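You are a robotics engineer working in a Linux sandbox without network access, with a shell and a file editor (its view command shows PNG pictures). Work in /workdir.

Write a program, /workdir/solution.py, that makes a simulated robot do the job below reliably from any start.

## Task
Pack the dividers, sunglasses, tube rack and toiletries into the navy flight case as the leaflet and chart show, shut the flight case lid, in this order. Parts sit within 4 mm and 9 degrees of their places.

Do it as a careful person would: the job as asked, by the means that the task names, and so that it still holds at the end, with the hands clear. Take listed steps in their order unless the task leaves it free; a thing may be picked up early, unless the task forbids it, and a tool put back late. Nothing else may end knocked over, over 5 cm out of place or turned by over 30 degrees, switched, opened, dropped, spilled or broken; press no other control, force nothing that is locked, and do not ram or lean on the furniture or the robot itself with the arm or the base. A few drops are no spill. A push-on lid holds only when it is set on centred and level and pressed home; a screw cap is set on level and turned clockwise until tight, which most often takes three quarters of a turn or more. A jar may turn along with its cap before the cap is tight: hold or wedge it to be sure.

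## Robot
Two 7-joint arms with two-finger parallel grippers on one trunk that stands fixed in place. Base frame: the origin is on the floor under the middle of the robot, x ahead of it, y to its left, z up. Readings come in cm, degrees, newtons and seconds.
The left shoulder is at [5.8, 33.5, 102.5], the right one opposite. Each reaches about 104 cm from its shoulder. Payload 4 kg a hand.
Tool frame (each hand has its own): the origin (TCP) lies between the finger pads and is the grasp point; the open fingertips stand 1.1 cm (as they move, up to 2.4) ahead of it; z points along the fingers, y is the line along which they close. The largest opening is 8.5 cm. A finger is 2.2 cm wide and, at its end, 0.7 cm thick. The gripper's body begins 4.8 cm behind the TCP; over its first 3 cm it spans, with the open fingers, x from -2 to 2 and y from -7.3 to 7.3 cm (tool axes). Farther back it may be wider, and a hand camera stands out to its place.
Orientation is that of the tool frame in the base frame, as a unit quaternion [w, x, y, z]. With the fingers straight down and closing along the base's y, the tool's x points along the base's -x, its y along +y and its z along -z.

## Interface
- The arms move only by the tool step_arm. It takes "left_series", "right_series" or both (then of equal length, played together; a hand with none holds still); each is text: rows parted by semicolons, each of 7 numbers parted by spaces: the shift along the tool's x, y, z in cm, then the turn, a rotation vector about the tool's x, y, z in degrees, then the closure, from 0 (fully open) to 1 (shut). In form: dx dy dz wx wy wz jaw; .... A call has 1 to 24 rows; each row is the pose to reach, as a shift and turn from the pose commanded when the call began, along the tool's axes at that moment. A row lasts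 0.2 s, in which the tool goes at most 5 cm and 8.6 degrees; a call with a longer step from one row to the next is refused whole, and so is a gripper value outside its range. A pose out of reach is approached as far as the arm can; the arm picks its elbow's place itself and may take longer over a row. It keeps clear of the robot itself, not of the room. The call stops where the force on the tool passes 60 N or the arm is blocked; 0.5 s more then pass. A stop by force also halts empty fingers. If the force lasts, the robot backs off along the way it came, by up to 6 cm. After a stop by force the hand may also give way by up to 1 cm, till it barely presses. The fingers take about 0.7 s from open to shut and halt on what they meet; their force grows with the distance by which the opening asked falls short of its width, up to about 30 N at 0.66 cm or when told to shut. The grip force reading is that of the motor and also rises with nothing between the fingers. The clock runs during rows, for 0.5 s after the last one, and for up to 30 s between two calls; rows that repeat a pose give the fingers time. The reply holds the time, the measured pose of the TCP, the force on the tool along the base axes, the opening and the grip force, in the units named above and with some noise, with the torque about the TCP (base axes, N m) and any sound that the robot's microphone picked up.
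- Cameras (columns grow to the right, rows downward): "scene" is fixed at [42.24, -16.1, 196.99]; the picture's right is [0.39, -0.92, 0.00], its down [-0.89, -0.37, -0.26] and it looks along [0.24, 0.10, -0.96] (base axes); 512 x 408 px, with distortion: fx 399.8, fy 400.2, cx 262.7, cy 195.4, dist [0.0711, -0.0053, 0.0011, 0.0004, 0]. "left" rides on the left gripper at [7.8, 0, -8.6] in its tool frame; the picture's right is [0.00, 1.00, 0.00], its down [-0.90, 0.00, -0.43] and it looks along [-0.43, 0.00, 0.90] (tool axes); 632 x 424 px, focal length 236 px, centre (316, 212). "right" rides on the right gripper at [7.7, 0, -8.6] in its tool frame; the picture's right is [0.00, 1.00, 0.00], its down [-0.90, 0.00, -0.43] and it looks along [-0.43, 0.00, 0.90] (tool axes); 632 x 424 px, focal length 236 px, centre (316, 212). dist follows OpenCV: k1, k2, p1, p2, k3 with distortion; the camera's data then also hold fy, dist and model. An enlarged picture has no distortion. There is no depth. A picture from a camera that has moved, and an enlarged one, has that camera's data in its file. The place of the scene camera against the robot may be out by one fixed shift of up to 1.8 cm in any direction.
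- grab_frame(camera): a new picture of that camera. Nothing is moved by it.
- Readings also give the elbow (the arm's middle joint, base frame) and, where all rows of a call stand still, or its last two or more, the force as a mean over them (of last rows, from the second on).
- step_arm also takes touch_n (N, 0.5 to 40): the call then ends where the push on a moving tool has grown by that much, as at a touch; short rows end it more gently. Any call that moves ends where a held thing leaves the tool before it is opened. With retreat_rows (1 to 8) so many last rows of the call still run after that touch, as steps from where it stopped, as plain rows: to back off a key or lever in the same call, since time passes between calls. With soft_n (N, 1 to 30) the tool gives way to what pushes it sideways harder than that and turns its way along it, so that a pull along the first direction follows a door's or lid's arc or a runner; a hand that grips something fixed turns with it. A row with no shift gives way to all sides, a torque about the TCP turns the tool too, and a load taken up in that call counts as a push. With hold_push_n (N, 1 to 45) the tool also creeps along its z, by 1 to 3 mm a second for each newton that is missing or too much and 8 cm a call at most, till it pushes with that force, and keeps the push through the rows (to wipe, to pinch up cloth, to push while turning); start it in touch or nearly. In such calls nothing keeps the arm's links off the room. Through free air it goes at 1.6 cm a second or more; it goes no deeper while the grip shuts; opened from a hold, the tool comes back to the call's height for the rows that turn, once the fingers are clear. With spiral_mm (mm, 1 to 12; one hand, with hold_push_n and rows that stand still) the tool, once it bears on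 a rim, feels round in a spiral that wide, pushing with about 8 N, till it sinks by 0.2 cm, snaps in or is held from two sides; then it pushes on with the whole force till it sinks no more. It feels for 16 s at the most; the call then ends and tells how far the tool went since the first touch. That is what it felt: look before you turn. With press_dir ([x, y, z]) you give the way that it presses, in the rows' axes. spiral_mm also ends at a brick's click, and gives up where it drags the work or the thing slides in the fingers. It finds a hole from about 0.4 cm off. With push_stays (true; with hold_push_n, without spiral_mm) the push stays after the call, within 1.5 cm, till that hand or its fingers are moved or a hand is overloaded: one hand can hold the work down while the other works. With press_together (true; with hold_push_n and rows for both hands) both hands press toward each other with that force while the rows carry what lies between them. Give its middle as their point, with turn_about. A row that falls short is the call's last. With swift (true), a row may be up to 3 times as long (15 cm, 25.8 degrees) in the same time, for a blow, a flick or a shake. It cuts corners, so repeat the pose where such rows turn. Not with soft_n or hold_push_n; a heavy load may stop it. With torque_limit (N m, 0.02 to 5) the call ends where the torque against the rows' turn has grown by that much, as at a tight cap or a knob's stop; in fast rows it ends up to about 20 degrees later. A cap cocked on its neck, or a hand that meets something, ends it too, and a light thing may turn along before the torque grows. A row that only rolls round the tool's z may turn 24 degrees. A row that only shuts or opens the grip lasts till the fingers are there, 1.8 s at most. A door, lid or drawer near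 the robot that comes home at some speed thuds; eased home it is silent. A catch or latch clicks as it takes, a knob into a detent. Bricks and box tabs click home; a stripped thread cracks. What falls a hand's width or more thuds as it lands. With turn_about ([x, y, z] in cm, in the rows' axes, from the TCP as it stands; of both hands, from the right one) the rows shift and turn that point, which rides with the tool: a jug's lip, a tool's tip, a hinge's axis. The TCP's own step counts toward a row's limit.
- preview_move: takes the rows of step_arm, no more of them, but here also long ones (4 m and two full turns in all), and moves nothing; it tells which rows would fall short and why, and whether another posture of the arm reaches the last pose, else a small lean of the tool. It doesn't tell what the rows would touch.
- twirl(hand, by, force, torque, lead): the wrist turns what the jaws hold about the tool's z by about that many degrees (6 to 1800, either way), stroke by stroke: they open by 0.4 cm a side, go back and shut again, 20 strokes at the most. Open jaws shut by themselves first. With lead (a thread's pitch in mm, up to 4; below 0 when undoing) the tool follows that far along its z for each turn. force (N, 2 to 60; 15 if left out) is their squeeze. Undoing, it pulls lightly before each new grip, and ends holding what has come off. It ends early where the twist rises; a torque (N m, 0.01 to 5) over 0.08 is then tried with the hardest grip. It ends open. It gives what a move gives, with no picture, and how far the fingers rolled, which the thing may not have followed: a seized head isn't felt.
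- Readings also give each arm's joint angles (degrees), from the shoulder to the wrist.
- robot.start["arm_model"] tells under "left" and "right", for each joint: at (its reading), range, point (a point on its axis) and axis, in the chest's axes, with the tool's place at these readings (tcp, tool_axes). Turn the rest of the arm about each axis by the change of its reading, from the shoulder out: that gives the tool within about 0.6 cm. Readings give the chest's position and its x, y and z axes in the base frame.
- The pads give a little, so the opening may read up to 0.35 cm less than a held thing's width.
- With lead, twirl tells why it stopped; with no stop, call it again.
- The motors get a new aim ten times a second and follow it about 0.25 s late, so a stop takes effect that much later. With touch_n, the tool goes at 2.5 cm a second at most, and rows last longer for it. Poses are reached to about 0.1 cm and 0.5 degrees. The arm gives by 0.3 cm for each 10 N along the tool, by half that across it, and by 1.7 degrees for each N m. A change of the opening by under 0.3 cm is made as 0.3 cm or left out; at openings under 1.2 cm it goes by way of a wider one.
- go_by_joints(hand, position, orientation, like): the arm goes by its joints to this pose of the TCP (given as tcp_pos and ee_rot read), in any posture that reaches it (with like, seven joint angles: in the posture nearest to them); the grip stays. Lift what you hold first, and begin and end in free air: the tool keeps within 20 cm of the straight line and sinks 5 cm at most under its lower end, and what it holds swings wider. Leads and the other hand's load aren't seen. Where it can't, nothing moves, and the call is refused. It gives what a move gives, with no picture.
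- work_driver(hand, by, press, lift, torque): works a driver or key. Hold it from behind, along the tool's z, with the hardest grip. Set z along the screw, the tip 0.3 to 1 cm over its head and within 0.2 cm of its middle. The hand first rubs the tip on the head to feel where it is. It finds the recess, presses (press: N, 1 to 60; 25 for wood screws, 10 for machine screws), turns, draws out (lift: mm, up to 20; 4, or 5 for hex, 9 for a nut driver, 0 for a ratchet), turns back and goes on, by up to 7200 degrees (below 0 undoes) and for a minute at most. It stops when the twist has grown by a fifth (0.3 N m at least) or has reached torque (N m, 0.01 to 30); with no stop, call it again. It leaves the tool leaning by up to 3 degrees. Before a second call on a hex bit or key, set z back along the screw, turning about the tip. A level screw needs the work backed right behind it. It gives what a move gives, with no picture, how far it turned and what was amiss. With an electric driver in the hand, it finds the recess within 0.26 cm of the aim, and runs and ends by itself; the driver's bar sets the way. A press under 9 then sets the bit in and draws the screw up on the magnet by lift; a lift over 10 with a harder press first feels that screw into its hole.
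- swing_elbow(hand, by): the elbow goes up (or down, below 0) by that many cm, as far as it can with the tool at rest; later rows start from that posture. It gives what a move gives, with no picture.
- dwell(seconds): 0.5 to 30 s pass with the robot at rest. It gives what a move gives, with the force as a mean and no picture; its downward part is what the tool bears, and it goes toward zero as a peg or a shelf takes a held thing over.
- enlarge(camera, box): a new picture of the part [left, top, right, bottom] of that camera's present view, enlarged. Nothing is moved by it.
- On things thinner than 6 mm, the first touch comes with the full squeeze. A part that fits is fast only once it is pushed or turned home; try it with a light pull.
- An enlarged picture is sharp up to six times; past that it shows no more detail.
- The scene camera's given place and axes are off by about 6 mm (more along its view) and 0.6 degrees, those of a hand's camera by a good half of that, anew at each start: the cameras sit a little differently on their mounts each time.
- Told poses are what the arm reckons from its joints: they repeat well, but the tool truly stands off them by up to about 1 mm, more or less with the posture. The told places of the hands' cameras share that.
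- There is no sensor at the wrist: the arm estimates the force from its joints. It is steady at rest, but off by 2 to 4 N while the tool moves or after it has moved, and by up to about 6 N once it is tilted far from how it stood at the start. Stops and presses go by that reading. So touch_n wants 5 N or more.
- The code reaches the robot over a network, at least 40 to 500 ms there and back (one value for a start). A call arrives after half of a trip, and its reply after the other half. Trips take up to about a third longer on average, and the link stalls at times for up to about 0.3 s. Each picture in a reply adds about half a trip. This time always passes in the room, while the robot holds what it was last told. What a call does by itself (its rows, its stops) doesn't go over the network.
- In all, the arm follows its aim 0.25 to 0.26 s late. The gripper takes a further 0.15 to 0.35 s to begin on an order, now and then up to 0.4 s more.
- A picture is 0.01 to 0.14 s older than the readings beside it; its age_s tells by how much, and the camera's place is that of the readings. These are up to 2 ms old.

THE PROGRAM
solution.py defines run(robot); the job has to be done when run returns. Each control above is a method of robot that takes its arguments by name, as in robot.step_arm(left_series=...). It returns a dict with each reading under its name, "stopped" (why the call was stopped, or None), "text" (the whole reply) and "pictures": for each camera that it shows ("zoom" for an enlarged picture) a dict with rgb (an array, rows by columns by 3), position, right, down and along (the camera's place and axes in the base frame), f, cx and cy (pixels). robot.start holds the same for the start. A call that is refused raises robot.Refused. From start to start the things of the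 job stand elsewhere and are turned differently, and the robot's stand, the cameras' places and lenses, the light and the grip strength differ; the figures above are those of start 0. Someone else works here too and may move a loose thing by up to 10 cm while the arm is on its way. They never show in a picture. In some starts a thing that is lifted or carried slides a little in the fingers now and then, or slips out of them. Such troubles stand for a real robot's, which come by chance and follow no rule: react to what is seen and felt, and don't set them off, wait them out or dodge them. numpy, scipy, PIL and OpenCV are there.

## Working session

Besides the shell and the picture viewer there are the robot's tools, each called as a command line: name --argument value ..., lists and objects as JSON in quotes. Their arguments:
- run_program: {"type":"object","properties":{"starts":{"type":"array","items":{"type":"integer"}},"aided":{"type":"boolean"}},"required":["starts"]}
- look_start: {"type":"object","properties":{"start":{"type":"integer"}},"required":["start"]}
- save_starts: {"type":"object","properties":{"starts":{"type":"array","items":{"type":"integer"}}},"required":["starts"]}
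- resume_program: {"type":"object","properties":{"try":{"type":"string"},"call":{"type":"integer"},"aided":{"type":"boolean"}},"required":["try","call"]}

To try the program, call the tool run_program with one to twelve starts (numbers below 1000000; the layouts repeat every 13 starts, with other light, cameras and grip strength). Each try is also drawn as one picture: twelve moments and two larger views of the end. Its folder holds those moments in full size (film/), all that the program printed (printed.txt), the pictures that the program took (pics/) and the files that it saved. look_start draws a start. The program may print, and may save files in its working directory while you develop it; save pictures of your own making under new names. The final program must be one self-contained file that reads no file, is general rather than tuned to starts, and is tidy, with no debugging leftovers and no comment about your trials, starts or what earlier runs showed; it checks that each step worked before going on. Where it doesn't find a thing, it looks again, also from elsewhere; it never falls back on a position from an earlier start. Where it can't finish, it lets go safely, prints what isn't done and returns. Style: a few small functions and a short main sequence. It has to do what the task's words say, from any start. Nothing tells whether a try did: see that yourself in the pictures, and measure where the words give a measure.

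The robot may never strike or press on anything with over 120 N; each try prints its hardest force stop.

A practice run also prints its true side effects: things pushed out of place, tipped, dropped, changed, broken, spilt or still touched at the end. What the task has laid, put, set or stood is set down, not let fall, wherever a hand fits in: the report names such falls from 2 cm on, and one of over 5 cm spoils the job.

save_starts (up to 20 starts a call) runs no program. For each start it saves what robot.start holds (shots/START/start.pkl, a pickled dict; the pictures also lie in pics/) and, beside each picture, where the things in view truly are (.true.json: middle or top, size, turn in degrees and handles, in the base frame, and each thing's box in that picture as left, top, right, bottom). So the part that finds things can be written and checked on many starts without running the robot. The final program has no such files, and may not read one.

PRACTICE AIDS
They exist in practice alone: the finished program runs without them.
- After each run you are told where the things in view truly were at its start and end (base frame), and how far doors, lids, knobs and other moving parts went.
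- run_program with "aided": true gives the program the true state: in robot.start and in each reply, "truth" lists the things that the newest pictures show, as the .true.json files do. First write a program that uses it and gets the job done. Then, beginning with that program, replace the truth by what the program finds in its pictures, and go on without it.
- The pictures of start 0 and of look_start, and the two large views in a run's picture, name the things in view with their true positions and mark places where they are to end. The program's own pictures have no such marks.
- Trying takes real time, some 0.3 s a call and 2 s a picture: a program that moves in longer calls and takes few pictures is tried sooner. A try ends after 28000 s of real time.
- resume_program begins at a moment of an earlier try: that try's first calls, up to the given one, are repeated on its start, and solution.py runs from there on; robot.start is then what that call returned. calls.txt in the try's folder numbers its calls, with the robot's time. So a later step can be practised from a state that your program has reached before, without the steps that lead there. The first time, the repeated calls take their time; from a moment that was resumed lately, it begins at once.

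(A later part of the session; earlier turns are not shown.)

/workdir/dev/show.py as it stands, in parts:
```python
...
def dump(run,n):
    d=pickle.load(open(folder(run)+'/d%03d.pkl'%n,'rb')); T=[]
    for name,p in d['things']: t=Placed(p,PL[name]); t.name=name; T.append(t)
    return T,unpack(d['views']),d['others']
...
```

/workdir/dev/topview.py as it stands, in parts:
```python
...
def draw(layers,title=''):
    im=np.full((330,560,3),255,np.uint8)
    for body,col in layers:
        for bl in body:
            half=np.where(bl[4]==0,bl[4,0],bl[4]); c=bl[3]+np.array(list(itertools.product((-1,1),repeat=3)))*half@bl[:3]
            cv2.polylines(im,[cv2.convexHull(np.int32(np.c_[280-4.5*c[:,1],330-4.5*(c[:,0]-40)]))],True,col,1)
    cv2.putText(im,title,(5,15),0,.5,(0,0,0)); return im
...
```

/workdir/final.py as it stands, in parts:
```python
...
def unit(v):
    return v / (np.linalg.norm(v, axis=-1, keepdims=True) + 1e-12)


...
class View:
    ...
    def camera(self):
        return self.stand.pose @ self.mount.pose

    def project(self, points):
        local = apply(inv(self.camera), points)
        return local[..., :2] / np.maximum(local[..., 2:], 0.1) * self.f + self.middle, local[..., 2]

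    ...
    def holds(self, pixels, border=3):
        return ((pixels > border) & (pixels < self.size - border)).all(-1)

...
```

run_program --starts '[126,127,128,129,130,131,132,133,134,135,136,137]' --aided true

```text
start 126: the program ran to its end; ended at 5694 s after 2204 calls; force stops 0; side effects: none; picture: runs/035_start126/film.png
truly, at the start (base frame, cm): tan divider middle [55.0, 32.0, 76.1], turned -90.0 degrees; tan divider middle [60.1, 39.6, 76.1], turned 90.0 degrees; tan divider middle [51.1, 28.4, 75.5], turned -93.0 degrees; folded white sunglasses middle [76.2, 27.2, 77.1], turned -83.0 degrees; folded green sunglasses middle [73.1, 41.6, 76.8], turned 133.0 degrees; folded yellow sunglasses middle [88.7, 25.8, 76.5], turned -95.0 degrees; cream tube rack middle [71.5, -18.5, 76.0], turned 99.0 degrees; sun cream tube middle [54.0, -13.7, 78.4], turned 126.0 degrees; night cream tube middle [69.5, -28.6, 78.1], turned 82.0 degrees; foot cream tube middle [68.8, -34.6, 78.4], turned 107.0 degrees; face wash tube middle [73.9, -35.3, 78.1], turned 122.0 degrees; hand gel bottle middle [83.6, -39.2, 77.7], turned -4.0 degrees; perfume roller middle [64.6, -40.7, 77.6], turned -2.0 degrees; lip balm stick middle [90.3, -17.4, 77.2], turned 0.0 degrees; eye drop bottle middle [52.8, -41.6, 77.0], turned -69.0 degrees; mint tin middle [54.5, -24.5, 75.3], turned -105.0 degrees
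truly, at the end (base frame, cm): tan divider middle [50.8, 31.2, 75.1], turned -87.0 degrees; tan divider middle [60.2, 39.6, 76.1], turned 91.0 degrees; tan divider middle [47.8, 28.2, 74.5], turned -87.0 degrees; folded white sunglasses middle [76.2, 27.2, 77.1], turned -83.0 degrees; folded green sunglasses middle [73.1, 41.6, 76.8], turned 133.0 degrees; folded yellow sunglasses middle [90.7, 26.2, 76.5], turned -71.0 degrees; cream tube rack middle [71.5, -18.5, 76.0], turned 99.0 degrees; sun cream tube middle [54.0, -13.7, 78.4], turned 126.0 degrees; night cream tube middle [69.5, -28.6, 78.1], turned 82.0 degrees; foot cream tube middle [68.8, -34.6, 78.4], turned 107.0 degrees; face wash tube middle [73.9, -35.3, 78.1], turned 122.0 degrees; hand gel bottle middle [83.6, -39.2, 77.7], turned -4.0 degrees; perfume roller middle [64.6, -40.7, 77.6], turned -2.0 degrees; lip balm stick middle [90.3, -17.4, 77.2], turned 0.0 degrees; eye drop bottle middle [52.8, -41.6, 77.0], turned -69.0 degrees; mint tin middle [54.5, -24.5, 75.3], turned -105.0 degrees
Looking again: the divider slipped in the fingers. Looking again: the divider is not to be seen. Looking again: the divider is not where it was. Looking again: the divider does not come to sit in its place. Looking again: the divider does not come to sit in its place. Looking again: the divider does not come to sit in its place. Looking again: the divider does not come to sit in its place. Looking again: the divider does not come to sit in its place. Looking again: no hand gets at the divider. Looking again: no hand gets at the divider. Looking again: no hand gets at the divider. Looking again: no hand gets at the divider. Looking again: no hand gets at the divider. Looking again: no hand gets at the divider.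 Looking again: no hand gets at the divider. Looking again: no hand gets at the divider. Not done: packing the divider, packing the divider, packing the divider, packing the white sunglasses, packing the green sunglasses, packing the yellow sunglasses, packing the tube rack, packing the sun cream, packing the night cream, packing the foot cream, packing the face wash, packing the hand gel, packing the perfume, packing the lip balm, packing the eye drops, packing the plug, packing the earplug pot, packing the mint tin, shutting the lid. caught 0 real 5304 cpu 1663 MB 274

start 127: the program ran to its end; ended at 3721 s after 1876 calls; force stops 0; side effects: none; picture: runs/035_start127/film.png
truly, at the start (base frame, cm): tan divider middle [52.1, 30.5, 76.1], turned 61.0 degrees; tan divider middle [60.2, 27.0, 76.1], turned -90.0 degrees; tan divider middle [54.8, 8.8, 75.5], turned 90.0 degrees; folded white sunglasses middle [71.8, 41.3, 76.5], turned -12.0 degrees; folded green sunglasses middle [70.3, 24.4, 77.1], turned 95.0 degrees; folded yellow sunglasses middle [89.9, 22.1, 76.5], turned 55.0 degrees; cream tube rack middle [73.7, -24.6, 76.0], turned -90.0 degrees; sun cream tube middle [68.4, -42.3, 78.4], turned 26.0 degrees; night cream tube middle [55.9, -32.3, 78.1], turned 52.0 degrees; foot cream tube middle [66.4, -48.8, 78.4], turned -140.0 degrees; face wash tube middle [84.6, -40.0, 78.1], turned -136.0 degrees; hand gel bottle middle [85.5, -47.2, 77.7], turned -166.0 degrees; perfume roller middle [72.3, -50.3, 77.6], turned 46.0 degrees; eye drop bottle middle [58.9, -27.0, 77.0], turned -164.0 degrees; mint tin middle [75.4, -36.7, 75.3], turned -5.0 degrees; earplug pot middle [57.2, -39.0, 75.5], turned 125.0 degrees
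truly, at the end (base frame, cm): tan divider middle [74.7, 5.2, 76.0], turned 90.0 degrees; tan divider middle [67.5, 5.1, 76.0], turned -90.0 degrees; tan divider middle [71.1, 5.1, 76.0], turned 90.0 degrees; folded white sunglasses middle [76.6, 5.1, 77.0], turned -90.0 degrees; folded green sunglasses middle [72.9, 5.2, 77.0], turned -90.0 degrees; folded yellow sunglasses middle [69.2, 5.1, 77.0], turned -90.0 degrees; cream tube rack middle [68.5, -8.2, 76.5], turned -90.0 degrees; sun cream tube middle [75.1, -5.4, 78.8], turned 88.0 degrees; night cream tube middle [76.2, -8.4, 77.4], turned -110.0 degrees; foot cream tube middle [66.4, -48.8, 78.4], turned -140.0 degrees; face wash tube middle [84.6, -40.0, 78.1], turned -136.0 degrees; hand gel bottle middle [85.5, -47.2, 77.7], turned -166.0 degrees; perfume roller middle [72.3, -50.3, 77.6], turned 46.0 degrees; lip balm stick middle [94.2, -8.6, 77.2], turned 136.0 degrees; eye drop bottle middle [58.9, -27.0, 77.0], turned -164.0 degrees; mint tin middle [75.4, -36.7, 75.3], turned -5.0 degrees
Looking again: the divider slipped in the fingers. Looking again: the night cream slipped in the fingers. Looking again: the night cream is not to be seen. Looking again: the night cream is not to be seen. Looking again: the night cream is not to be seen. Looking again: the night cream is not to be seen. Looking again: the night cream is not to be seen. Looking again: the night cream is not to be seen. Looking again: the night cream is not to be seen. Looking again: the night cream is not to be seen. Looking again: the night cream is not to be seen. Looking again: the night cream is not to be seen. Looking again: the night cream is not to be seen. Looking again: the night cream is not to be seen. Looking again: the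 night cream is not to be seen. Looking again: the night cream is not to be seen. Not done: packing the night cream, packing the foot cream, packing the face wash, packing the hand gel, packing the perfume, packing the lip balm, packing the eye drops, packing the plug, packing the earplug pot, packing the mint tin, shutting the lid. caught 0 real 3431 cpu 732 MB 286

start 128: the program ran to its end; ended at 3257 s after 1790 calls; force stops 0; side effects: none; picture: runs/035_start128/film.png
truly, at the start (base frame, cm): tan divider middle [56.0, 41.0, 76.1], turned -91.0 degrees; tan divider middle [51.0, 41.6, 75.5], turned 96.0 degrees; tan divider middle [66.4, 40.9, 76.1], turned -91.0 degrees; folded white sunglasses middle [76.8, 40.8, 77.1], turned -91.0 degrees; folded green sunglasses middle [72.1, 43.3, 77.1], turned -97.0 degrees; folded yellow sunglasses middle [82.0, 40.7, 77.1], turned -91.0 degrees; cream tube rack middle [82.1, -13.3, 76.0], turned 92.0 degrees; sun cream tube middle [83.9, -25.3, 78.4], turned 52.0 degrees; night cream tube middle [71.1, -34.9, 78.1], turned -83.0 degrees; foot cream tube middle [77.3, -33.8, 78.4], turned -63.0 degrees; face wash tube middle [55.4, -20.3, 78.1], turned -133.0 degrees; hand gel bottle middle [64.4, -12.7, 77.7], turned 171.0 degrees; perfume roller middle [66.3, -22.9, 77.6], turned 28.0 degrees; lip balm stick middle [71.7, -28.9, 77.2], turned 137.0 degrees; eye drop bottle middle [66.0, -28.4, 77.0], turned 104.0 degrees; mint tin middle [52.9, -8.8, 75.3], turned 78.0 degrees
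truly, at the end (base frame, cm): tan divider middle [74.2, 15.2, 76.0], turned -90.0 degrees; tan divider middle [67.0, 15.2, 76.0], turned 90.0 degrees; tan divider middle [70.5, 15.1, 76.0], turned -90.0 degrees; folded white sunglasses middle [76.1, 15.3, 77.0], turned -90.0 degrees; folded green sunglasses middle [72.5, 15.1, 77.0], turned -89.0 degrees; folded yellow sunglasses middle [68.9, 15.2, 77.0], turned -90.0 degrees; cream tube rack middle [68.1, 1.9, 76.5], turned 90.0 degrees; sun cream tube middle [74.8, 4.7, 78.8], turned 91.0 degrees; night cream tube middle [74.8, -0.9, 78.5], turned 89.0 degrees; foot cream tube middle [70.3, 4.6, 78.8], turned 91.0 degrees; face wash tube middle [70.4, -0.9, 78.5], turned -90.0 degrees; hand gel bottle middle [60.7, 2.5, 77.2], turned -9.0 degrees; perfume roller middle [66.3, -22.9, 77.6], turned 28.0 degrees; lip balm stick middle [71.7, -28.9, 77.2], turned 137.0 degrees; eye drop bottle middle [66.0, -28.4, 77.0], turned 104.0 degrees; mint tin middle [52.9, -8.8, 75.3], turned 78.0 degrees
Looking again: the face wash slipped in the fingers. Looking again: the hand gel slipped in the fingers. Looking again: no hand gets at the hand gel. Looking again: no hand gets at the hand gel. Looking again: no hand gets at the hand gel. Looking again: no hand gets at the hand gel. Looking again: no hand gets at the hand gel. Looking again: no hand gets at the hand gel. Looking again: no hand gets at the hand gel. Looking again: no hand gets at the hand gel. Looking again: no hand gets at the hand gel. Looking again: no hand gets at the hand gel. Looking again: no hand gets at the hand gel. Looking again: no hand gets at the hand gel. Looking again: no hand gets at the hand gel. Looking again: no hand gets at the hand gel.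 Not done: packing the hand gel, packing the perfume, packing the lip balm, packing the eye drops, packing the plug, packing the earplug pot, packing the mint tin, shutting the lid. caught 0 real 3400 cpu 716 MB 269

start 129: the program ran to its end; ended at 2381 s after 1258 calls; force stops 0; side effects: none; picture: runs/035_start129/film.png
truly, at the start (base frame, cm): tan divider middle [55.3, 20.3, 76.1], turned -79.0 degrees; tan divider middle [60.4, 21.3, 76.1], turned -79.0 degrees; tan divider middle [66.2, 18.7, 76.1], turned 101.0 degrees; folded white sunglasses middle [75.7, 24.3, 77.1], turned -79.0 degrees; folded green sunglasses middle [73.2, 18.8, 77.1], turned -77.0 degrees; folded yellow sunglasses middle [87.6, 27.6, 75.4], turned 61.0 degrees; cream tube rack middle [72.8, -28.6, 76.0], turned -88.0 degrees; sun cream tube middle [62.9, -51.0, 78.4], turned 60.0 degrees; night cream tube middle [53.1, -27.4, 78.1], turned 179.0 degrees; foot cream tube middle [76.8, -52.3, 78.4], turned -153.0 degrees; face wash tube middle [92.2, -18.3, 78.1], turned -57.0 degrees; hand gel bottle middle [50.5, -37.7, 77.7], turned -3.0 degrees; perfume roller middle [58.6, -28.8, 77.6], turned -167.0 degrees; lip balm stick middle [64.9, -38.8, 77.2], turned 40.0 degrees; eye drop bottle middle [63.8, -45.0, 77.0], turned 175.0 degrees; mint tin middle [77.1, -42.4, 75.3], turned -55.0 degrees
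truly, at the end (base frame, cm): tan divider middle [70.7, 0.2, 76.0], turned -90.0 degrees; tan divider middle [67.1, 0.2, 76.0], turned -91.0 degrees; tan divider middle [74.4, 0.2, 76.0], turned -90.0 degrees; folded white sunglasses middle [76.3, 0.4, 77.0], turned -90.0 degrees; folded green sunglasses middle [72.9, 0.2, 77.0], turned -89.0 degrees; folded yellow sunglasses middle [68.9, 0.2, 77.0], turned -90.0 degrees; cream tube rack middle [68.0, -13.0, 76.5], turned -90.0 degrees; sun cream tube middle [74.7, -10.3, 78.8], turned 91.0 degrees; night cream tube middle [74.6, -15.9, 78.5], turned 89.0 degrees; foot cream tube middle [70.3, -10.2, 78.8], turned -91.0 degrees; hand gel bottle middle [65.9, -10.2, 78.2], turned -33.0 degrees; perfume roller middle [65.9, -15.8, 78.1], turned -41.0 degrees; lip balm stick middle [61.3, -10.1, 77.7], turned 173.0 degrees; eye drop bottle middle [61.4, -15.7, 77.5], turned -34.0 degrees; mint tin middle [62.1, 5.4, 75.8], turned 122.0 degrees; earplug pot middle [62.1, 0.3, 76.0], turned -27.0 degrees
Looking again: the tube rack slipped in the fingers. Looking again: the sun cream slipped in the fingers. Looking again: the foot cream slipped in the fingers. The case is packed and its lid is shut. caught 1 real 2287 cpu 291 MB 324

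start 130: the program ran to its end; ended at 1700 s after 1055 calls; force stops 0; side effects: none; picture: runs/035_start130/film.png
truly, at the start (base frame, cm): tan divider middle [56.1, 32.3, 76.1], turned -92.0 degrees; tan divider middle [50.3, 33.3, 75.5], turned 104.0 degrees; tan divider middle [66.5, 32.0, 76.1], turned -92.0 degrees; folded white sunglasses middle [53.3, 14.0, 76.5], turned -100.0 degrees; folded green sunglasses middle [71.6, 31.9, 77.1], turned -92.0 degrees; folded yellow sunglasses middle [83.5, 36.2, 76.9], turned 163.0 degrees; cream tube rack middle [77.6, -18.8, 76.0], turned -95.0 degrees; sun cream tube middle [53.9, -35.3, 78.4], turned 4.0 degrees; night cream tube middle [56.6, -19.8, 78.1], turned 118.0 degrees; foot cream tube middle [93.1, -36.1, 78.4], turned -179.0 degrees; face wash tube middle [89.1, -31.1, 78.1], turned 69.0 degrees; hand gel bottle middle [61.6, -36.4, 77.7], turned 165.0 degrees; perfume roller middle [60.9, -30.3, 77.6], turned 24.0 degrees; lip balm stick middle [65.3, -17.7, 77.2], turned -99.0 degrees; eye drop bottle middle [70.4, -29.3, 77.0], turned -74.0 degrees; mint tin middle [62.7, -45.9, 75.3], turned -16.0 degrees
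truly, at the end (base frame, cm): tan divider middle [74.2, 10.3, 76.0], turned -90.0 degrees; tan divider middle [67.0, 10.1, 76.0], turned 90.0 degrees; tan divider middle [70.6, 10.1, 76.0], turned -90.0 degrees; folded white sunglasses middle [76.2, 10.3, 77.0], turned -90.0 degrees; folded green sunglasses middle [72.4, 10.1, 77.0], turned -90.0 degrees; folded yellow sunglasses middle [69.0, 10.3, 77.0], turned -89.0 degrees; cream tube rack middle [68.1, -3.2, 76.5], turned -90.0 degrees; sun cream tube middle [74.6, -0.3, 78.8], turned 89.0 degrees; night cream tube middle [74.6, -5.9, 78.5], turned -90.0 degrees; hand gel bottle middle [65.8, -0.3, 78.2], turned -94.0 degrees; perfume roller middle [65.9, -5.9, 78.1], turned -101.0 degrees; lip balm stick middle [61.4, -0.3, 77.7], turned -102.0 degrees; eye drop bottle middle [61.6, -6.1, 77.5], turned 25.0 degrees; mint tin middle [62.0, 15.4, 75.8], turned -54.0 degrees; earplug pot middle [62.0, 10.2, 76.0], turned 167.0 degrees; travel adapter middle [61.9, 5.0, 76.3], turned -90.0 degrees
Looking again: the night cream slipped in the fingers. Looking again: the perfume slipped in the fingers. The case is packed and its lid is shut. caught 1 real 1693 cpu 210 MB 266

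start 131: the program ran to its end; ended at 1703 s after 1050 calls; force stops 0; side effects: none; picture: runs/035_start131/film.png
truly, at the start (base frame, cm): tan divider middle [56.9, 46.7, 76.1], turned -96.0 degrees; tan divider middle [62.0, 46.1, 76.1], turned -96.0 degrees; tan divider middle [67.2, 45.6, 76.1], turned -96.0 degrees; folded white sunglasses middle [77.2, 35.7, 76.9], turned 16.0 degrees; folded green sunglasses middle [52.2, 25.2, 76.5], turned -63.0 degrees; folded yellow sunglasses middle [88.2, 46.5, 75.0], turned 81.0 degrees; cream tube rack middle [74.7, -7.0, 76.0], turned -92.0 degrees; sun cream tube middle [81.4, -15.9, 78.4], turned 100.0 degrees; night cream tube middle [75.2, -20.4, 78.1], turned -128.0 degrees; foot cream tube middle [87.8, -9.4, 78.4], turned 21.0 degrees; face wash tube middle [65.8, -27.4, 78.1], turned 156.0 degrees; hand gel bottle middle [60.3, -18.2, 77.7], turned 128.0 degrees; perfume roller middle [67.7, -18.1, 77.6], turned -15.0 degrees; lip balm stick middle [80.1, -25.3, 77.2], turned -101.0 degrees; eye drop bottle middle [76.5, -35.8, 77.0], turned -83.0 degrees; mint tin middle [53.5, 7.6, 75.3], turned 1.0 degrees
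truly, at the end (base frame, cm): tan divider middle [70.6, 20.2, 76.0], turned -90.0 degrees; tan divider middle [74.2, 20.2, 76.0], turned -90.0 degrees; tan divider middle [67.0, 20.2, 76.0], turned -90.0 degrees; folded white sunglasses middle [76.0, 20.2, 77.0], turned -90.0 degrees; folded green sunglasses middle [72.5, 20.2, 77.0], turned -90.0 degrees; folded yellow sunglasses middle [68.8, 20.1, 77.0], turned -90.0 degrees; cream tube rack middle [68.0, 6.8, 76.5], turned -90.0 degrees; sun cream tube middle [74.6, 9.7, 78.8], turned 89.0 degrees; night cream tube middle [74.6, 4.1, 78.5], turned -88.0 degrees; face wash tube middle [70.2, 4.1, 78.5], turned -89.0 degrees; hand gel bottle middle [65.8, 9.7, 78.2], turned -164.0 degrees; perfume roller middle [65.8, 4.1, 78.1], turned 12.0 degrees; lip balm stick middle [61.4, 9.6, 77.7], turned 4.0 degrees; eye drop bottle middle [61.4, 4.0, 77.5], turned 7.0 degrees; mint tin middle [62.0, 25.4, 75.8], turned 126.0 degrees; earplug pot middle [62.0, 20.2, 76.0], turned -66.0 degrees
Looking again: the sun cream slipped in the fingers. Looking again: the hand gel slipped in the fingers. The case is packed and its lid is shut. caught 1 real 1747 cpu 212 MB 266

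start 132: the program ran to its end; ended at 1902 s after 1096 calls; force stops 0; side effects: none; picture: runs/035_start132/film.png
truly, at the start (base frame, cm): tan divider middle [60.5, 41.4, 76.1], turned -90.0 degrees; tan divider middle [65.7, 41.4, 76.1], turned -90.0 degrees; tan divider middle [55.8, 44.1, 75.5], turned -94.0 degrees; folded white sunglasses middle [71.6, 45.4, 77.1], turned -95.0 degrees; folded green sunglasses middle [76.1, 41.4, 77.1], turned -90.0 degrees; folded yellow sunglasses middle [90.1, 38.9, 76.9], turned 132.0 degrees; cream tube rack middle [78.0, -7.2, 76.0], turned -90.0 degrees; sun cream tube middle [74.6, -25.3, 78.4], turned -78.0 degrees; night cream tube middle [71.3, -35.6, 78.1], turned 1.0 degrees; foot cream tube middle [91.3, -10.3, 78.4], turned 43.0 degrees; face wash tube middle [66.1, -20.1, 78.1], turned 16.0 degrees; hand gel bottle middle [85.3, -25.0, 77.7], turned 52.0 degrees; perfume roller middle [64.6, -4.4, 77.6], turned -162.0 degrees; lip balm stick middle [58.2, -3.0, 77.2], turned -30.0 degrees; eye drop bottle middle [59.0, 20.6, 77.0], turned 159.0 degrees; mint tin middle [58.7, -9.6, 75.3], turned -33.0 degrees
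truly, at the end (base frame, cm): tan divider middle [79.2, 20.2, 76.0], turned -90.0 degrees; tan divider middle [75.6, 20.2, 76.0], turned -90.0 degrees; tan divider middle [72.0, 20.3, 76.0], turned -90.0 degrees; folded white sunglasses middle [81.2, 20.3, 77.0], turned -90.0 degrees; folded green sunglasses middle [77.7, 20.2, 77.0], turned -89.0 degrees; folded yellow sunglasses middle [74.0, 20.2, 77.0], turned -90.0 degrees; cream tube rack middle [73.1, 6.8, 76.5], turned -90.0 degrees; sun cream tube middle [79.8, 9.6, 78.8], turned -92.0 degrees; night cream tube middle [79.8, 4.0, 78.5], turned 89.0 degrees; face wash tube middle [75.4, 4.0, 78.5], turned 89.0 degrees; hand gel bottle middle [71.0, 9.7, 78.2], turned 69.0 degrees; perfume roller middle [71.0, 4.0, 78.1], turned -179.0 degrees; lip balm stick middle [66.4, 9.6, 77.7], turned 80.0 degrees; eye drop bottle middle [66.5, 4.0, 77.5], turned 158.0 degrees; mint tin middle [66.9, 25.4, 75.8], turned -83.0 degrees; earplug pot middle [66.9, 20.2, 76.0], turned 53.0 degrees
Looking again: the divider slipped in the fingers. Looking again: the eye drops slipped in the fingers. The case is packed and its lid is shut. caught 0 real 1908 cpu 247 MB 288

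start 133: the program ran to its end; ended at 1847 s after 1110 calls; force stops 0; side effects: none; picture: runs/035_start133/film.png
truly, at the start (base frame, cm): tan divider middle [49.1, 22.8, 75.5], turned -90.0 degrees; tan divider middle [59.8, 29.7, 76.1], turned -92.0 degrees; tan divider middle [65.0, 29.5, 76.1], turned -92.0 degrees; folded white sunglasses middle [75.4, 29.1, 77.1], turned -92.0 degrees; folded green sunglasses middle [70.2, 29.3, 77.1], turned -92.0 degrees; folded yellow sunglasses middle [85.2, 26.4, 75.7], turned -86.0 degrees; sun cream tube middle [59.6, -30.0, 78.4], turned 112.0 degrees; night cream tube middle [58.4, -38.8, 78.1], turned 80.0 degrees; foot cream tube middle [78.6, -36.8, 78.4], turned -23.0 degrees; face wash tube middle [52.2, -35.2, 78.1], turned -19.0 degrees; hand gel bottle middle [63.1, -35.9, 77.7], turned -175.0 degrees; perfume roller middle [65.7, -29.8, 77.6], turned 74.0 degrees; lip balm stick middle [78.6, -28.9, 77.2], turned -60.0 degrees; eye drop bottle middle [53.9, -26.2, 77.0], turned 72.0 degrees; mint tin middle [75.3, -17.9, 75.3], turned -32.0 degrees; earplug pot middle [53.7, -12.5, 75.5], turned 60.0 degrees
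truly, at the end (base frame, cm): tan divider middle [74.3, 5.2, 76.0], turned 90.0 degrees; tan divider middle [67.1, 5.1, 76.0], turned -90.0 degrees; tan divider middle [70.7, 5.1, 76.0], turned -90.0 degrees; folded white sunglasses middle [76.3, 5.2, 77.0], turned -90.0 degrees; folded green sunglasses middle [72.6, 5.1, 77.0], turned -90.0 degrees; folded yellow sunglasses middle [68.9, 5.0, 77.0], turned -90.0 degrees; sun cream tube middle [74.8, -5.4, 78.8], turned -90.0 degrees; night cream tube middle [74.8, -11.1, 78.5], turned 82.0 degrees; foot cream tube middle [70.5, -5.4, 78.8], turned 91.0 degrees; face wash tube middle [70.5, -11.0, 78.5], turned -89.0 degrees; hand gel bottle middle [66.1, -5.4, 78.2], turned 133.0 degrees; perfume roller middle [66.1, -11.0, 78.1], turned -34.0 degrees; lip balm stick middle [61.6, -5.2, 77.7], turned 33.0 degrees; eye drop bottle middle [61.6, -10.9, 77.5], turned -52.0 degrees; earplug pot middle [62.0, 5.0, 76.0], turned 42.0 degrees; travel adapter middle [62.0, -0.1, 76.3], turned -90.0 degrees
Looking again: the night cream slipped in the fingers. Looking again: the mint tin slipped in the fingers. The case is packed and its lid is shut. caught 0 real 1844 cpu 219 MB 271

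start 134: the program ran to its end; ended at 3924 s after 2179 calls; force stops 0; side effects: mint tin on the floor; picture: runs/035_start134/film.png
truly, at the start (base frame, cm): tan divider middle [50.9, 26.8, 75.9], turned -103.0 degrees; tan divider middle [91.0, 37.1, 75.5], turned 99.0 degrees; tan divider middle [65.2, 34.7, 76.1], turned -87.0 degrees; folded white sunglasses middle [75.6, 35.2, 77.1], turned -87.0 degrees; folded green sunglasses middle [70.4, 34.9, 77.1], turned -87.0 degrees; folded yellow sunglasses middle [87.4, 31.0, 75.0], turned -80.0 degrees; cream tube rack middle [73.6, -11.0, 76.0], turned -84.0 degrees; sun cream tube middle [49.8, -32.7, 78.4], turned 61.0 degrees; night cream tube middle [74.2, -21.4, 78.1], turned -9.0 degrees; foot cream tube middle [55.2, -8.0, 78.4], turned -91.0 degrees; face wash tube middle [70.5, -33.9, 78.1], turned 1.0 degrees; hand gel bottle middle [52.9, 4.9, 77.7], turned -69.0 degrees; perfume roller middle [56.8, -15.6, 77.6], turned 90.0 degrees; lip balm stick middle [63.2, -42.0, 77.2], turned -1.0 degrees; eye drop bottle middle [78.4, -29.6, 77.0], turned 123.0 degrees; mint tin middle [56.8, -32.0, 75.3], turned -101.0 degrees
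truly, at the end (base frame, cm): tan divider middle [68.1, 15.2, 76.0], turned -91.0 degrees; tan divider middle [75.3, 15.1, 76.0], turned 89.0 degrees; tan divider middle [71.8, 15.1, 76.0], turned -91.0 degrees; folded white sunglasses middle [77.3, 15.1, 77.0], turned -90.0 degrees; folded green sunglasses middle [73.7, 15.1, 77.0], turned -90.0 degrees; folded yellow sunglasses middle [69.9, 15.0, 77.0], turned -90.0 degrees; cream tube rack middle [69.1, 1.8, 76.5], turned -91.0 degrees; sun cream tube middle [75.7, 4.5, 78.8], turned 89.0 degrees; night cream tube middle [75.7, -1.1, 78.5], turned -93.0 degrees; foot cream tube middle [71.3, 4.5, 78.8], turned -91.0 degrees; face wash tube middle [71.3, -1.1, 78.5], turned 90.0 degrees; hand gel bottle middle [67.0, 4.6, 78.2], turned -119.0 degrees; perfume roller middle [66.9, -0.9, 78.1], turned -156.0 degrees; lip balm stick middle [62.5, 4.7, 77.7], turned 147.0 degrees; eye drop bottle middle [62.5, -0.9, 77.5], turned -122.0 degrees; mint tin middle [55.4, 258.1, 2.0], turned -99.0 degrees
Looking again: the lip balm slipped in the fingers. Looking again: the mint tin slipped in the fingers. Looking again: the mint tin is not to be seen. Looking again: the mint tin is not to be seen. Looking again: the mint tin is not to be seen. Looking again: the mint tin is not to be seen. Looking again: the mint tin is not to be seen. Looking again: the mint tin is not to be seen. Looking again: the mint tin is not to be seen. Looking again: the mint tin is not to be seen. Looking again: the mint tin is not to be seen. Looking again: the mint tin is not to be seen. Looking again: the mint tin is not to be seen. Looking again: the mint tin is not to be seen. Looking again: the mint tin is not to be seen. Looking again: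 the mint tin is not to be seen. Not done: packing the mint tin, shutting the lid. caught 0 real 3406 cpu 591 MB 271

start 135: the program ran to its end; ended at 3675 s after 1924 calls; force stops 0; side effects: none; picture: runs/035_start135/film.png
truly, at the start (base frame, cm): tan divider middle [56.6, 30.6, 76.1], turned -88.0 degrees; tan divider middle [64.2, 29.9, 76.1], turned -90.0 degrees; tan divider middle [49.8, 40.2, 75.5], turned -99.0 degrees; folded white sunglasses middle [77.3, 31.2, 77.1], turned -88.0 degrees; folded green sunglasses middle [70.0, 45.9, 76.5], turned -22.0 degrees; folded yellow sunglasses middle [84.0, 35.3, 77.1], turned 89.0 degrees; cream tube rack middle [73.0, -17.2, 76.0], turned -90.0 degrees; sun cream tube middle [56.2, -14.4, 78.4], turned 12.0 degrees; night cream tube middle [68.5, -39.3, 78.1], turned 100.0 degrees; foot cream tube middle [77.5, -25.5, 78.4], turned -14.0 degrees; face wash tube middle [63.6, -32.6, 78.1], turned -46.0 degrees; hand gel bottle middle [76.5, -30.8, 77.7], turned -149.0 degrees; perfume roller middle [90.0, -17.2, 77.6], turned -55.0 degrees; lip balm stick middle [76.2, -39.9, 77.2], turned -82.0 degrees; eye drop bottle middle [86.3, -28.9, 77.0], turned 6.0 degrees; mint tin middle [59.8, -25.2, 75.3], turned -179.0 degrees
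truly, at the end (base frame, cm): tan divider middle [71.4, 10.1, 76.0], turned -90.0 degrees; tan divider middle [75.0, 10.3, 76.0], turned -90.0 degrees; tan divider middle [67.8, 10.2, 76.0], turned -90.0 degrees; folded white sunglasses middle [76.9, 10.3, 77.0], turned -89.0 degrees; folded green sunglasses middle [73.3, 10.2, 77.0], turned -90.0 degrees; folded yellow sunglasses middle [69.5, 10.2, 77.0], turned -89.0 degrees; cream tube rack middle [69.0, -3.2, 76.5], turned -90.0 degrees; sun cream tube middle [75.7, -0.6, 78.9], turned 84.0 degrees; night cream tube middle [75.6, -6.0, 78.5], turned 88.0 degrees; foot cream tube middle [73.3, 1.0, 78.7], turned 108.0 degrees; face wash tube middle [63.6, -32.6, 78.1], turned -46.0 degrees; hand gel bottle middle [76.5, -30.8, 77.7], turned -149.0 degrees; perfume roller middle [90.0, -17.2, 77.6], turned -55.0 degrees; lip balm stick middle [76.2, -39.9, 77.2], turned -82.0 degrees; eye drop bottle middle [86.3, -28.9, 77.0], turned 6.0 degrees; mint tin middle [59.8, -25.2, 75.3], turned -179.0 degrees
Looking again: the night cream slipped in the fingers. Looking again: the foot cream slipped in the fingers. Looking again: the foot cream is not to be seen. Looking again: the foot cream is not to be seen. Looking again: the foot cream is not to be seen. Looking again: the foot cream is not to be seen. Looking again: the foot cream is not to be seen. Looking again: the foot cream is not to be seen. Looking again: the foot cream is not to be seen. Looking again: the foot cream is not to be seen. Looking again: the foot cream is not to be seen. Looking again: the foot cream is not to be seen. Looking again: the foot cream is not to be seen. Looking again: the foot cream is not to be seen. Looking again: the foot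 cream is not to be seen. Looking again: the foot cream is not to be seen. Not done: packing the foot cream, packing the face wash, packing the hand gel, packing the perfume, packing the lip balm, packing the eye drops, packing the plug, packing the earplug pot, packing the mint tin, shutting the lid. caught 0 real 3486 cpu 765 MB 288

start 136: the program ran to its end; ended at 1721 s after 1054 calls; force stops 0; side effects: none; picture: runs/035_start136/film.png
truly, at the start (base frame, cm): tan divider middle [54.5, 11.0, 75.5], turned -85.0 degrees; tan divider middle [53.2, 43.7, 75.5], turned 51.0 degrees; tan divider middle [65.9, 33.2, 76.1], turned -98.0 degrees; folded white sunglasses middle [76.2, 31.8, 77.1], turned -98.0 degrees; folded green sunglasses middle [72.6, 31.8, 77.1], turned -98.0 degrees; folded yellow sunglasses middle [85.5, 35.9, 76.9], turned -59.0 degrees; cream tube rack middle [71.0, -17.7, 76.0], turned -90.0 degrees; sun cream tube middle [61.1, -34.9, 78.4], turned 51.0 degrees; night cream tube middle [52.5, -3.7, 78.1], turned 58.0 degrees; foot cream tube middle [83.7, -18.1, 78.4], turned -77.0 degrees; face wash tube middle [82.4, -38.5, 78.1], turned -58.0 degrees; hand gel bottle middle [69.8, -41.2, 77.7], turned -85.0 degrees; perfume roller middle [70.6, -28.3, 77.6], turned 115.0 degrees; lip balm stick middle [66.5, -34.6, 77.2], turned -36.0 degrees; eye drop bottle middle [90.3, -45.2, 77.0], turned 61.0 degrees; mint tin middle [56.7, -22.5, 75.3], turned -131.0 degrees
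truly, at the end (base frame, cm): tan divider middle [66.9, 10.2, 76.0], turned -90.0 degrees; tan divider middle [74.1, 10.2, 76.0], turned -90.0 degrees; tan divider middle [70.5, 10.2, 76.0], turned -90.0 degrees; folded white sunglasses middle [75.9, 10.2, 77.0], turned -90.0 degrees; folded green sunglasses middle [72.3, 10.2, 77.0], turned -90.0 degrees; folded yellow sunglasses middle [68.7, 10.2, 77.0], turned -90.0 degrees; cream tube rack middle [67.9, -3.0, 76.5], turned -90.0 degrees; sun cream tube middle [74.6, -0.3, 78.8], turned 89.0 degrees; night cream tube middle [74.6, -5.9, 78.5], turned 89.0 degrees; face wash tube middle [70.2, -5.9, 78.5], turned 91.0 degrees; hand gel bottle middle [65.8, -0.3, 78.2], turned 46.0 degrees; perfume roller middle [65.8, -5.9, 78.1], turned 92.0 degrees; lip balm stick middle [61.2, -0.2, 77.7], turned -2.0 degrees; mint tin middle [61.8, 15.3, 75.8], turned -21.0 degrees; earplug pot middle [61.9, 10.2, 76.0], turned 178.0 degrees; travel adapter middle [61.8, 4.9, 76.3], turned -89.0 degrees
Looking again: the divider slipped in the fingers. Looking again: the earplug pot slipped in the fingers. The case is packed and its lid is shut. caught 0 real 1684 cpu 213 MB 288

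start 137: the program ran to its end; ended at 2356 s after 1205 calls; force stops 0; side effects: none; picture: runs/035_start137/film.png
truly, at the start (base frame, cm): tan divider middle [52.0, 37.7, 76.0], turned 59.0 degrees; tan divider middle [71.3, 23.4, 75.5], turned -180.0 degrees; tan divider middle [65.8, 35.1, 76.1], turned -87.0 degrees; folded white sunglasses middle [76.1, 35.7, 77.1], turned -87.0 degrees; folded green sunglasses middle [70.9, 35.4, 77.1], turned -87.0 degrees; folded yellow sunglasses middle [87.7, 40.7, 75.4], turned 59.0 degrees; cream tube rack middle [71.1, -15.6, 76.0], turned -87.0 degrees; sun cream tube middle [68.4, -46.4, 78.4], turned -135.0 degrees; night cream tube middle [67.7, -27.2, 78.1], turned 162.0 degrees; foot cream tube middle [69.5, -35.1, 78.4], turned 133.0 degrees; face wash tube middle [83.8, -24.8, 78.1], turned 16.0 degrees; hand gel bottle middle [60.6, -26.6, 77.7], turned -23.0 degrees; perfume roller middle [58.6, -33.1, 77.6], turned 83.0 degrees; lip balm stick middle [74.8, -37.2, 77.2], turned 18.0 degrees; eye drop bottle middle [55.1, -25.5, 77.0], turned -110.0 degrees; mint tin middle [55.4, -16.6, 75.3], turned 61.0 degrees
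truly, at the end (base frame, cm): tan divider middle [67.0, 10.2, 76.0], turned 90.0 degrees; tan divider middle [74.2, 10.3, 76.0], turned 90.0 degrees; tan divider middle [70.6, 10.1, 76.0], turned -90.0 degrees; folded white sunglasses middle [76.1, 10.2, 77.0], turned -90.0 degrees; folded green sunglasses middle [72.4, 10.1, 77.0], turned -90.0 degrees; folded yellow sunglasses middle [68.9, 10.1, 77.0], turned -90.0 degrees; cream tube rack middle [68.1, -3.2, 76.5], turned -90.0 degrees; sun cream tube middle [74.8, -0.4, 78.8], turned -90.0 degrees; night cream tube middle [74.6, -6.1, 78.5], turned 87.0 degrees; foot cream tube middle [70.2, -0.4, 78.8], turned -90.0 degrees; hand gel bottle middle [65.9, -0.5, 78.2], turned -75.0 degrees; perfume roller middle [65.9, -5.9, 78.1], turned -24.0 degrees; lip balm stick middle [61.5, -0.2, 77.7], turned 55.0 degrees; eye drop bottle middle [61.5, -6.0, 77.5], turned 138.0 degrees; mint tin middle [61.9, 15.4, 75.8], turned 10.0 degrees; travel adapter middle [61.9, 5.1, 76.3], turned -90.0 degrees
Looking again: the night cream slipped in the fingers. Looking again: the plug slipped in the fingers. The case is packed and its lid is shut. caught 5 real 1945 cpu 209 MB 265
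```

```bash
cd /workdir/dev; cat show.py; for s in 127 135 128 134; do echo == $s; grep -A22 "^DROP" ../runs/035_start$s/log.txt | tail -23 | cut -c1-140 | grep -vE "^lid |review"| head -12; done; ls ../runs/035_start127/*.pkl | tail -40 | head -3
```

```text
"""show.py RUN n n n ... : overlays of debug dumps"""
from off import *
import glob
PL={p.name:p.shape for p in packing_list()}; PL['case']=SH['case']; PL['lid']=SH['lid']
def unpack(L):
    V=[]; st={}; mo={}
    for d in L:
        m=mo.setdefault(d['side'],Placed(d['mount'])); m.wood=d['wood']; m.side=d['side']
        rgb=cv2.imdecode(d['jpg'],1)[...,::-1].copy()
        v=View(dict(rgb=rgb,f=d['f'],cx=d['middle'][0],cy=d['middle'][1]),st.setdefault(d['sid'],Placed(d['stand'])),m,d['hands']); v.rgb=v.raw=rgb; v.side=d['side']; V.append(v)
    return V
def folder(r): return glob.glob('/workdir/runs/'+r.replace('_','_start') )[0]
def dump(run,n):
    d=pickle.load(open(folder(run)+'/d%03d.pkl'%n,'rb')); T=[]
    for name,p in d['things']: t=Placed(p,PL[name]); t.name=name; T.append(t)
    return T,unpack(d['views']),d['others']
if __name__=='__main__':
    ims=[]
    for a in sys.argv[1:]:
        if '_' in a: run=a; continue
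        raw=a.endswith('r'); T,V,O=dump(run,int(a.rstrip('r')))
        for v in V:
            im=draw([] if raw else T,v,O); cv2.putText(im,'%s #%s'%(run,a),(4,16),0,.55,(255,255,255),2); ims.append(im)
    tile(ims,2 if len(ims)<5 else 3 if len(ims)%3==0 else 4,'/workdir/v/a.png',1 if len(ims)<5 or len(ims)%3==0 else .75)
== 127
DROP night cream [ 74.1 -14.4  88.3]
   width 0.0
Looking again: the night cream slipped in the fingers.
refine 0.64 [68.06 -0.01 73.91]
missing ['night cream']
Looking again: the night cream is not to be seen.
refine 0.63 [68.07 -0.02 73.91]
== 135
DROP foot cream [70.2 -1.  87.1]
   width 0.0
Looking again: the foot cream slipped in the fingers.
refine 0.58 [68.03  4.94 73.75]
missing ['foot cream']
Looking again: the foot cream is not to be seen.
refine 0.57 [68.03  4.95 73.74]
== 128
DROP hand gel [65.4 -1.2 88.2]
   width 0.0
Looking again: the hand gel slipped in the fingers.
refine 0.61 [67.94  9.96 73.82]
  found hand gel 2 0.66 [60.57  2.49 77.09] [ 0.31  0.95 -0.01]
missing []
Looking again: no hand gets at the hand gel.
refine 0.59 [67.98  9.95 73.82]
== 134
DROP mint tin [56.4 11.8 83.4]
   width 0.0
Looking again: the mint tin slipped in the fingers.
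refine 0.57 [68.14  9.91 73.68]
../runs/035_start127/d057.pkl
../runs/035_start127/d058.pkl
../runs/035_start127/d059.pkl
```

```bash
cd /workdir/dev; export OMP_NUM_THREADS=1 OPENBLAS_NUM_THREADS=1
cat > surveys.py <<'E'
"""surveys.py RUN : numbers of the survey dumps"""
import sys,glob,pickle
for r in sys.argv[1:]:
    f=sorted(glob.glob('/workdir/runs/'+r.replace('_','_start')+'/d*.pkl')); import os
    print(r,[int(x[-7:-4]) for x in f if os.path.getsize(x)>1.2e6])
E
python surveys.py 035_127 035_135 035_128 035_126
cat > crop.py <<'E'
"""crop.py RUN n x y z r : the views of a survey, cropped round a point"""
from show import *
def crops(V,P,r,things=(),n=6):
    out=[]
    for v in V:
        px,depth=v.project(np.array([P],float)); eye=v.camera[:3,3]
        if depth[0]<2 or not v.holds(px)[0]: continue
        s=v.f*r/depth[0]; im=draw(things,v,NOTHING) if things else v.rgb[...,::-1].copy()
        M=np.array([[180/s,0,180-180/s*px[0,0]],[0,180/s,180-180/s*px[0,1]]]); c=cv2.warpAffine(im,M,(360,360),flags=cv2.INTER_CUBIC)
        cv2.putText(c,'%d %s'%(V.index(v),eye.round()),(4,16),0,.5,(255,255,255),2); out.append((-unit(eye-P)[2],c))
    return [c for _,c in sorted(out,key=lambda o:o[0])[:n]]
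if __name__=='__main__':
    ims=[]; a=sys.argv[1:]
    while a:
        T,V,O=dump(a[0],int(a[1])); ims+=crops(V,np.array(a[2:5],float),float(a[5]),n=4); a=a[6:]
    ims+=[ims[0]*0]*(-len(ims)%4); cv2.imwrite('/workdir/v/a.png',np.vstack([np.hstack(ims[i:i+4]) for i in range(0,len(ims),4)]))
E
```

```text
035_127 [1, 11, 62, 64, 67, 69, 72, 74, 77, 79, 82, 84, 87, 89, 92, 94]
035_135 [1, 53, 68, 70, 73, 75, 78, 80, 83, 85, 88, 90, 93, 95, 98, 100]
035_128 [1, 64, 74, 76, 78, 80, 82, 84, 86, 88, 90, 92, 94, 96, 98, 100]
035_126 [1, 5, 8, 12, 21, 30, 39, 48, 57, 60, 62, 64, 66, 68, 70, 72]
```

```bash
cd /workdir/dev; export OMP_NUM_THREADS=1 OPENBLAS_NUM_THREADS=1; python crop.py 035_127 62 76.2 -8.4 77.4 8 035_135 68 73.3 1 78.7 8 035_128 74 60.7 2.5 77.2 8 035_126 5 51 30 75 10
```

```text
(no output)
```

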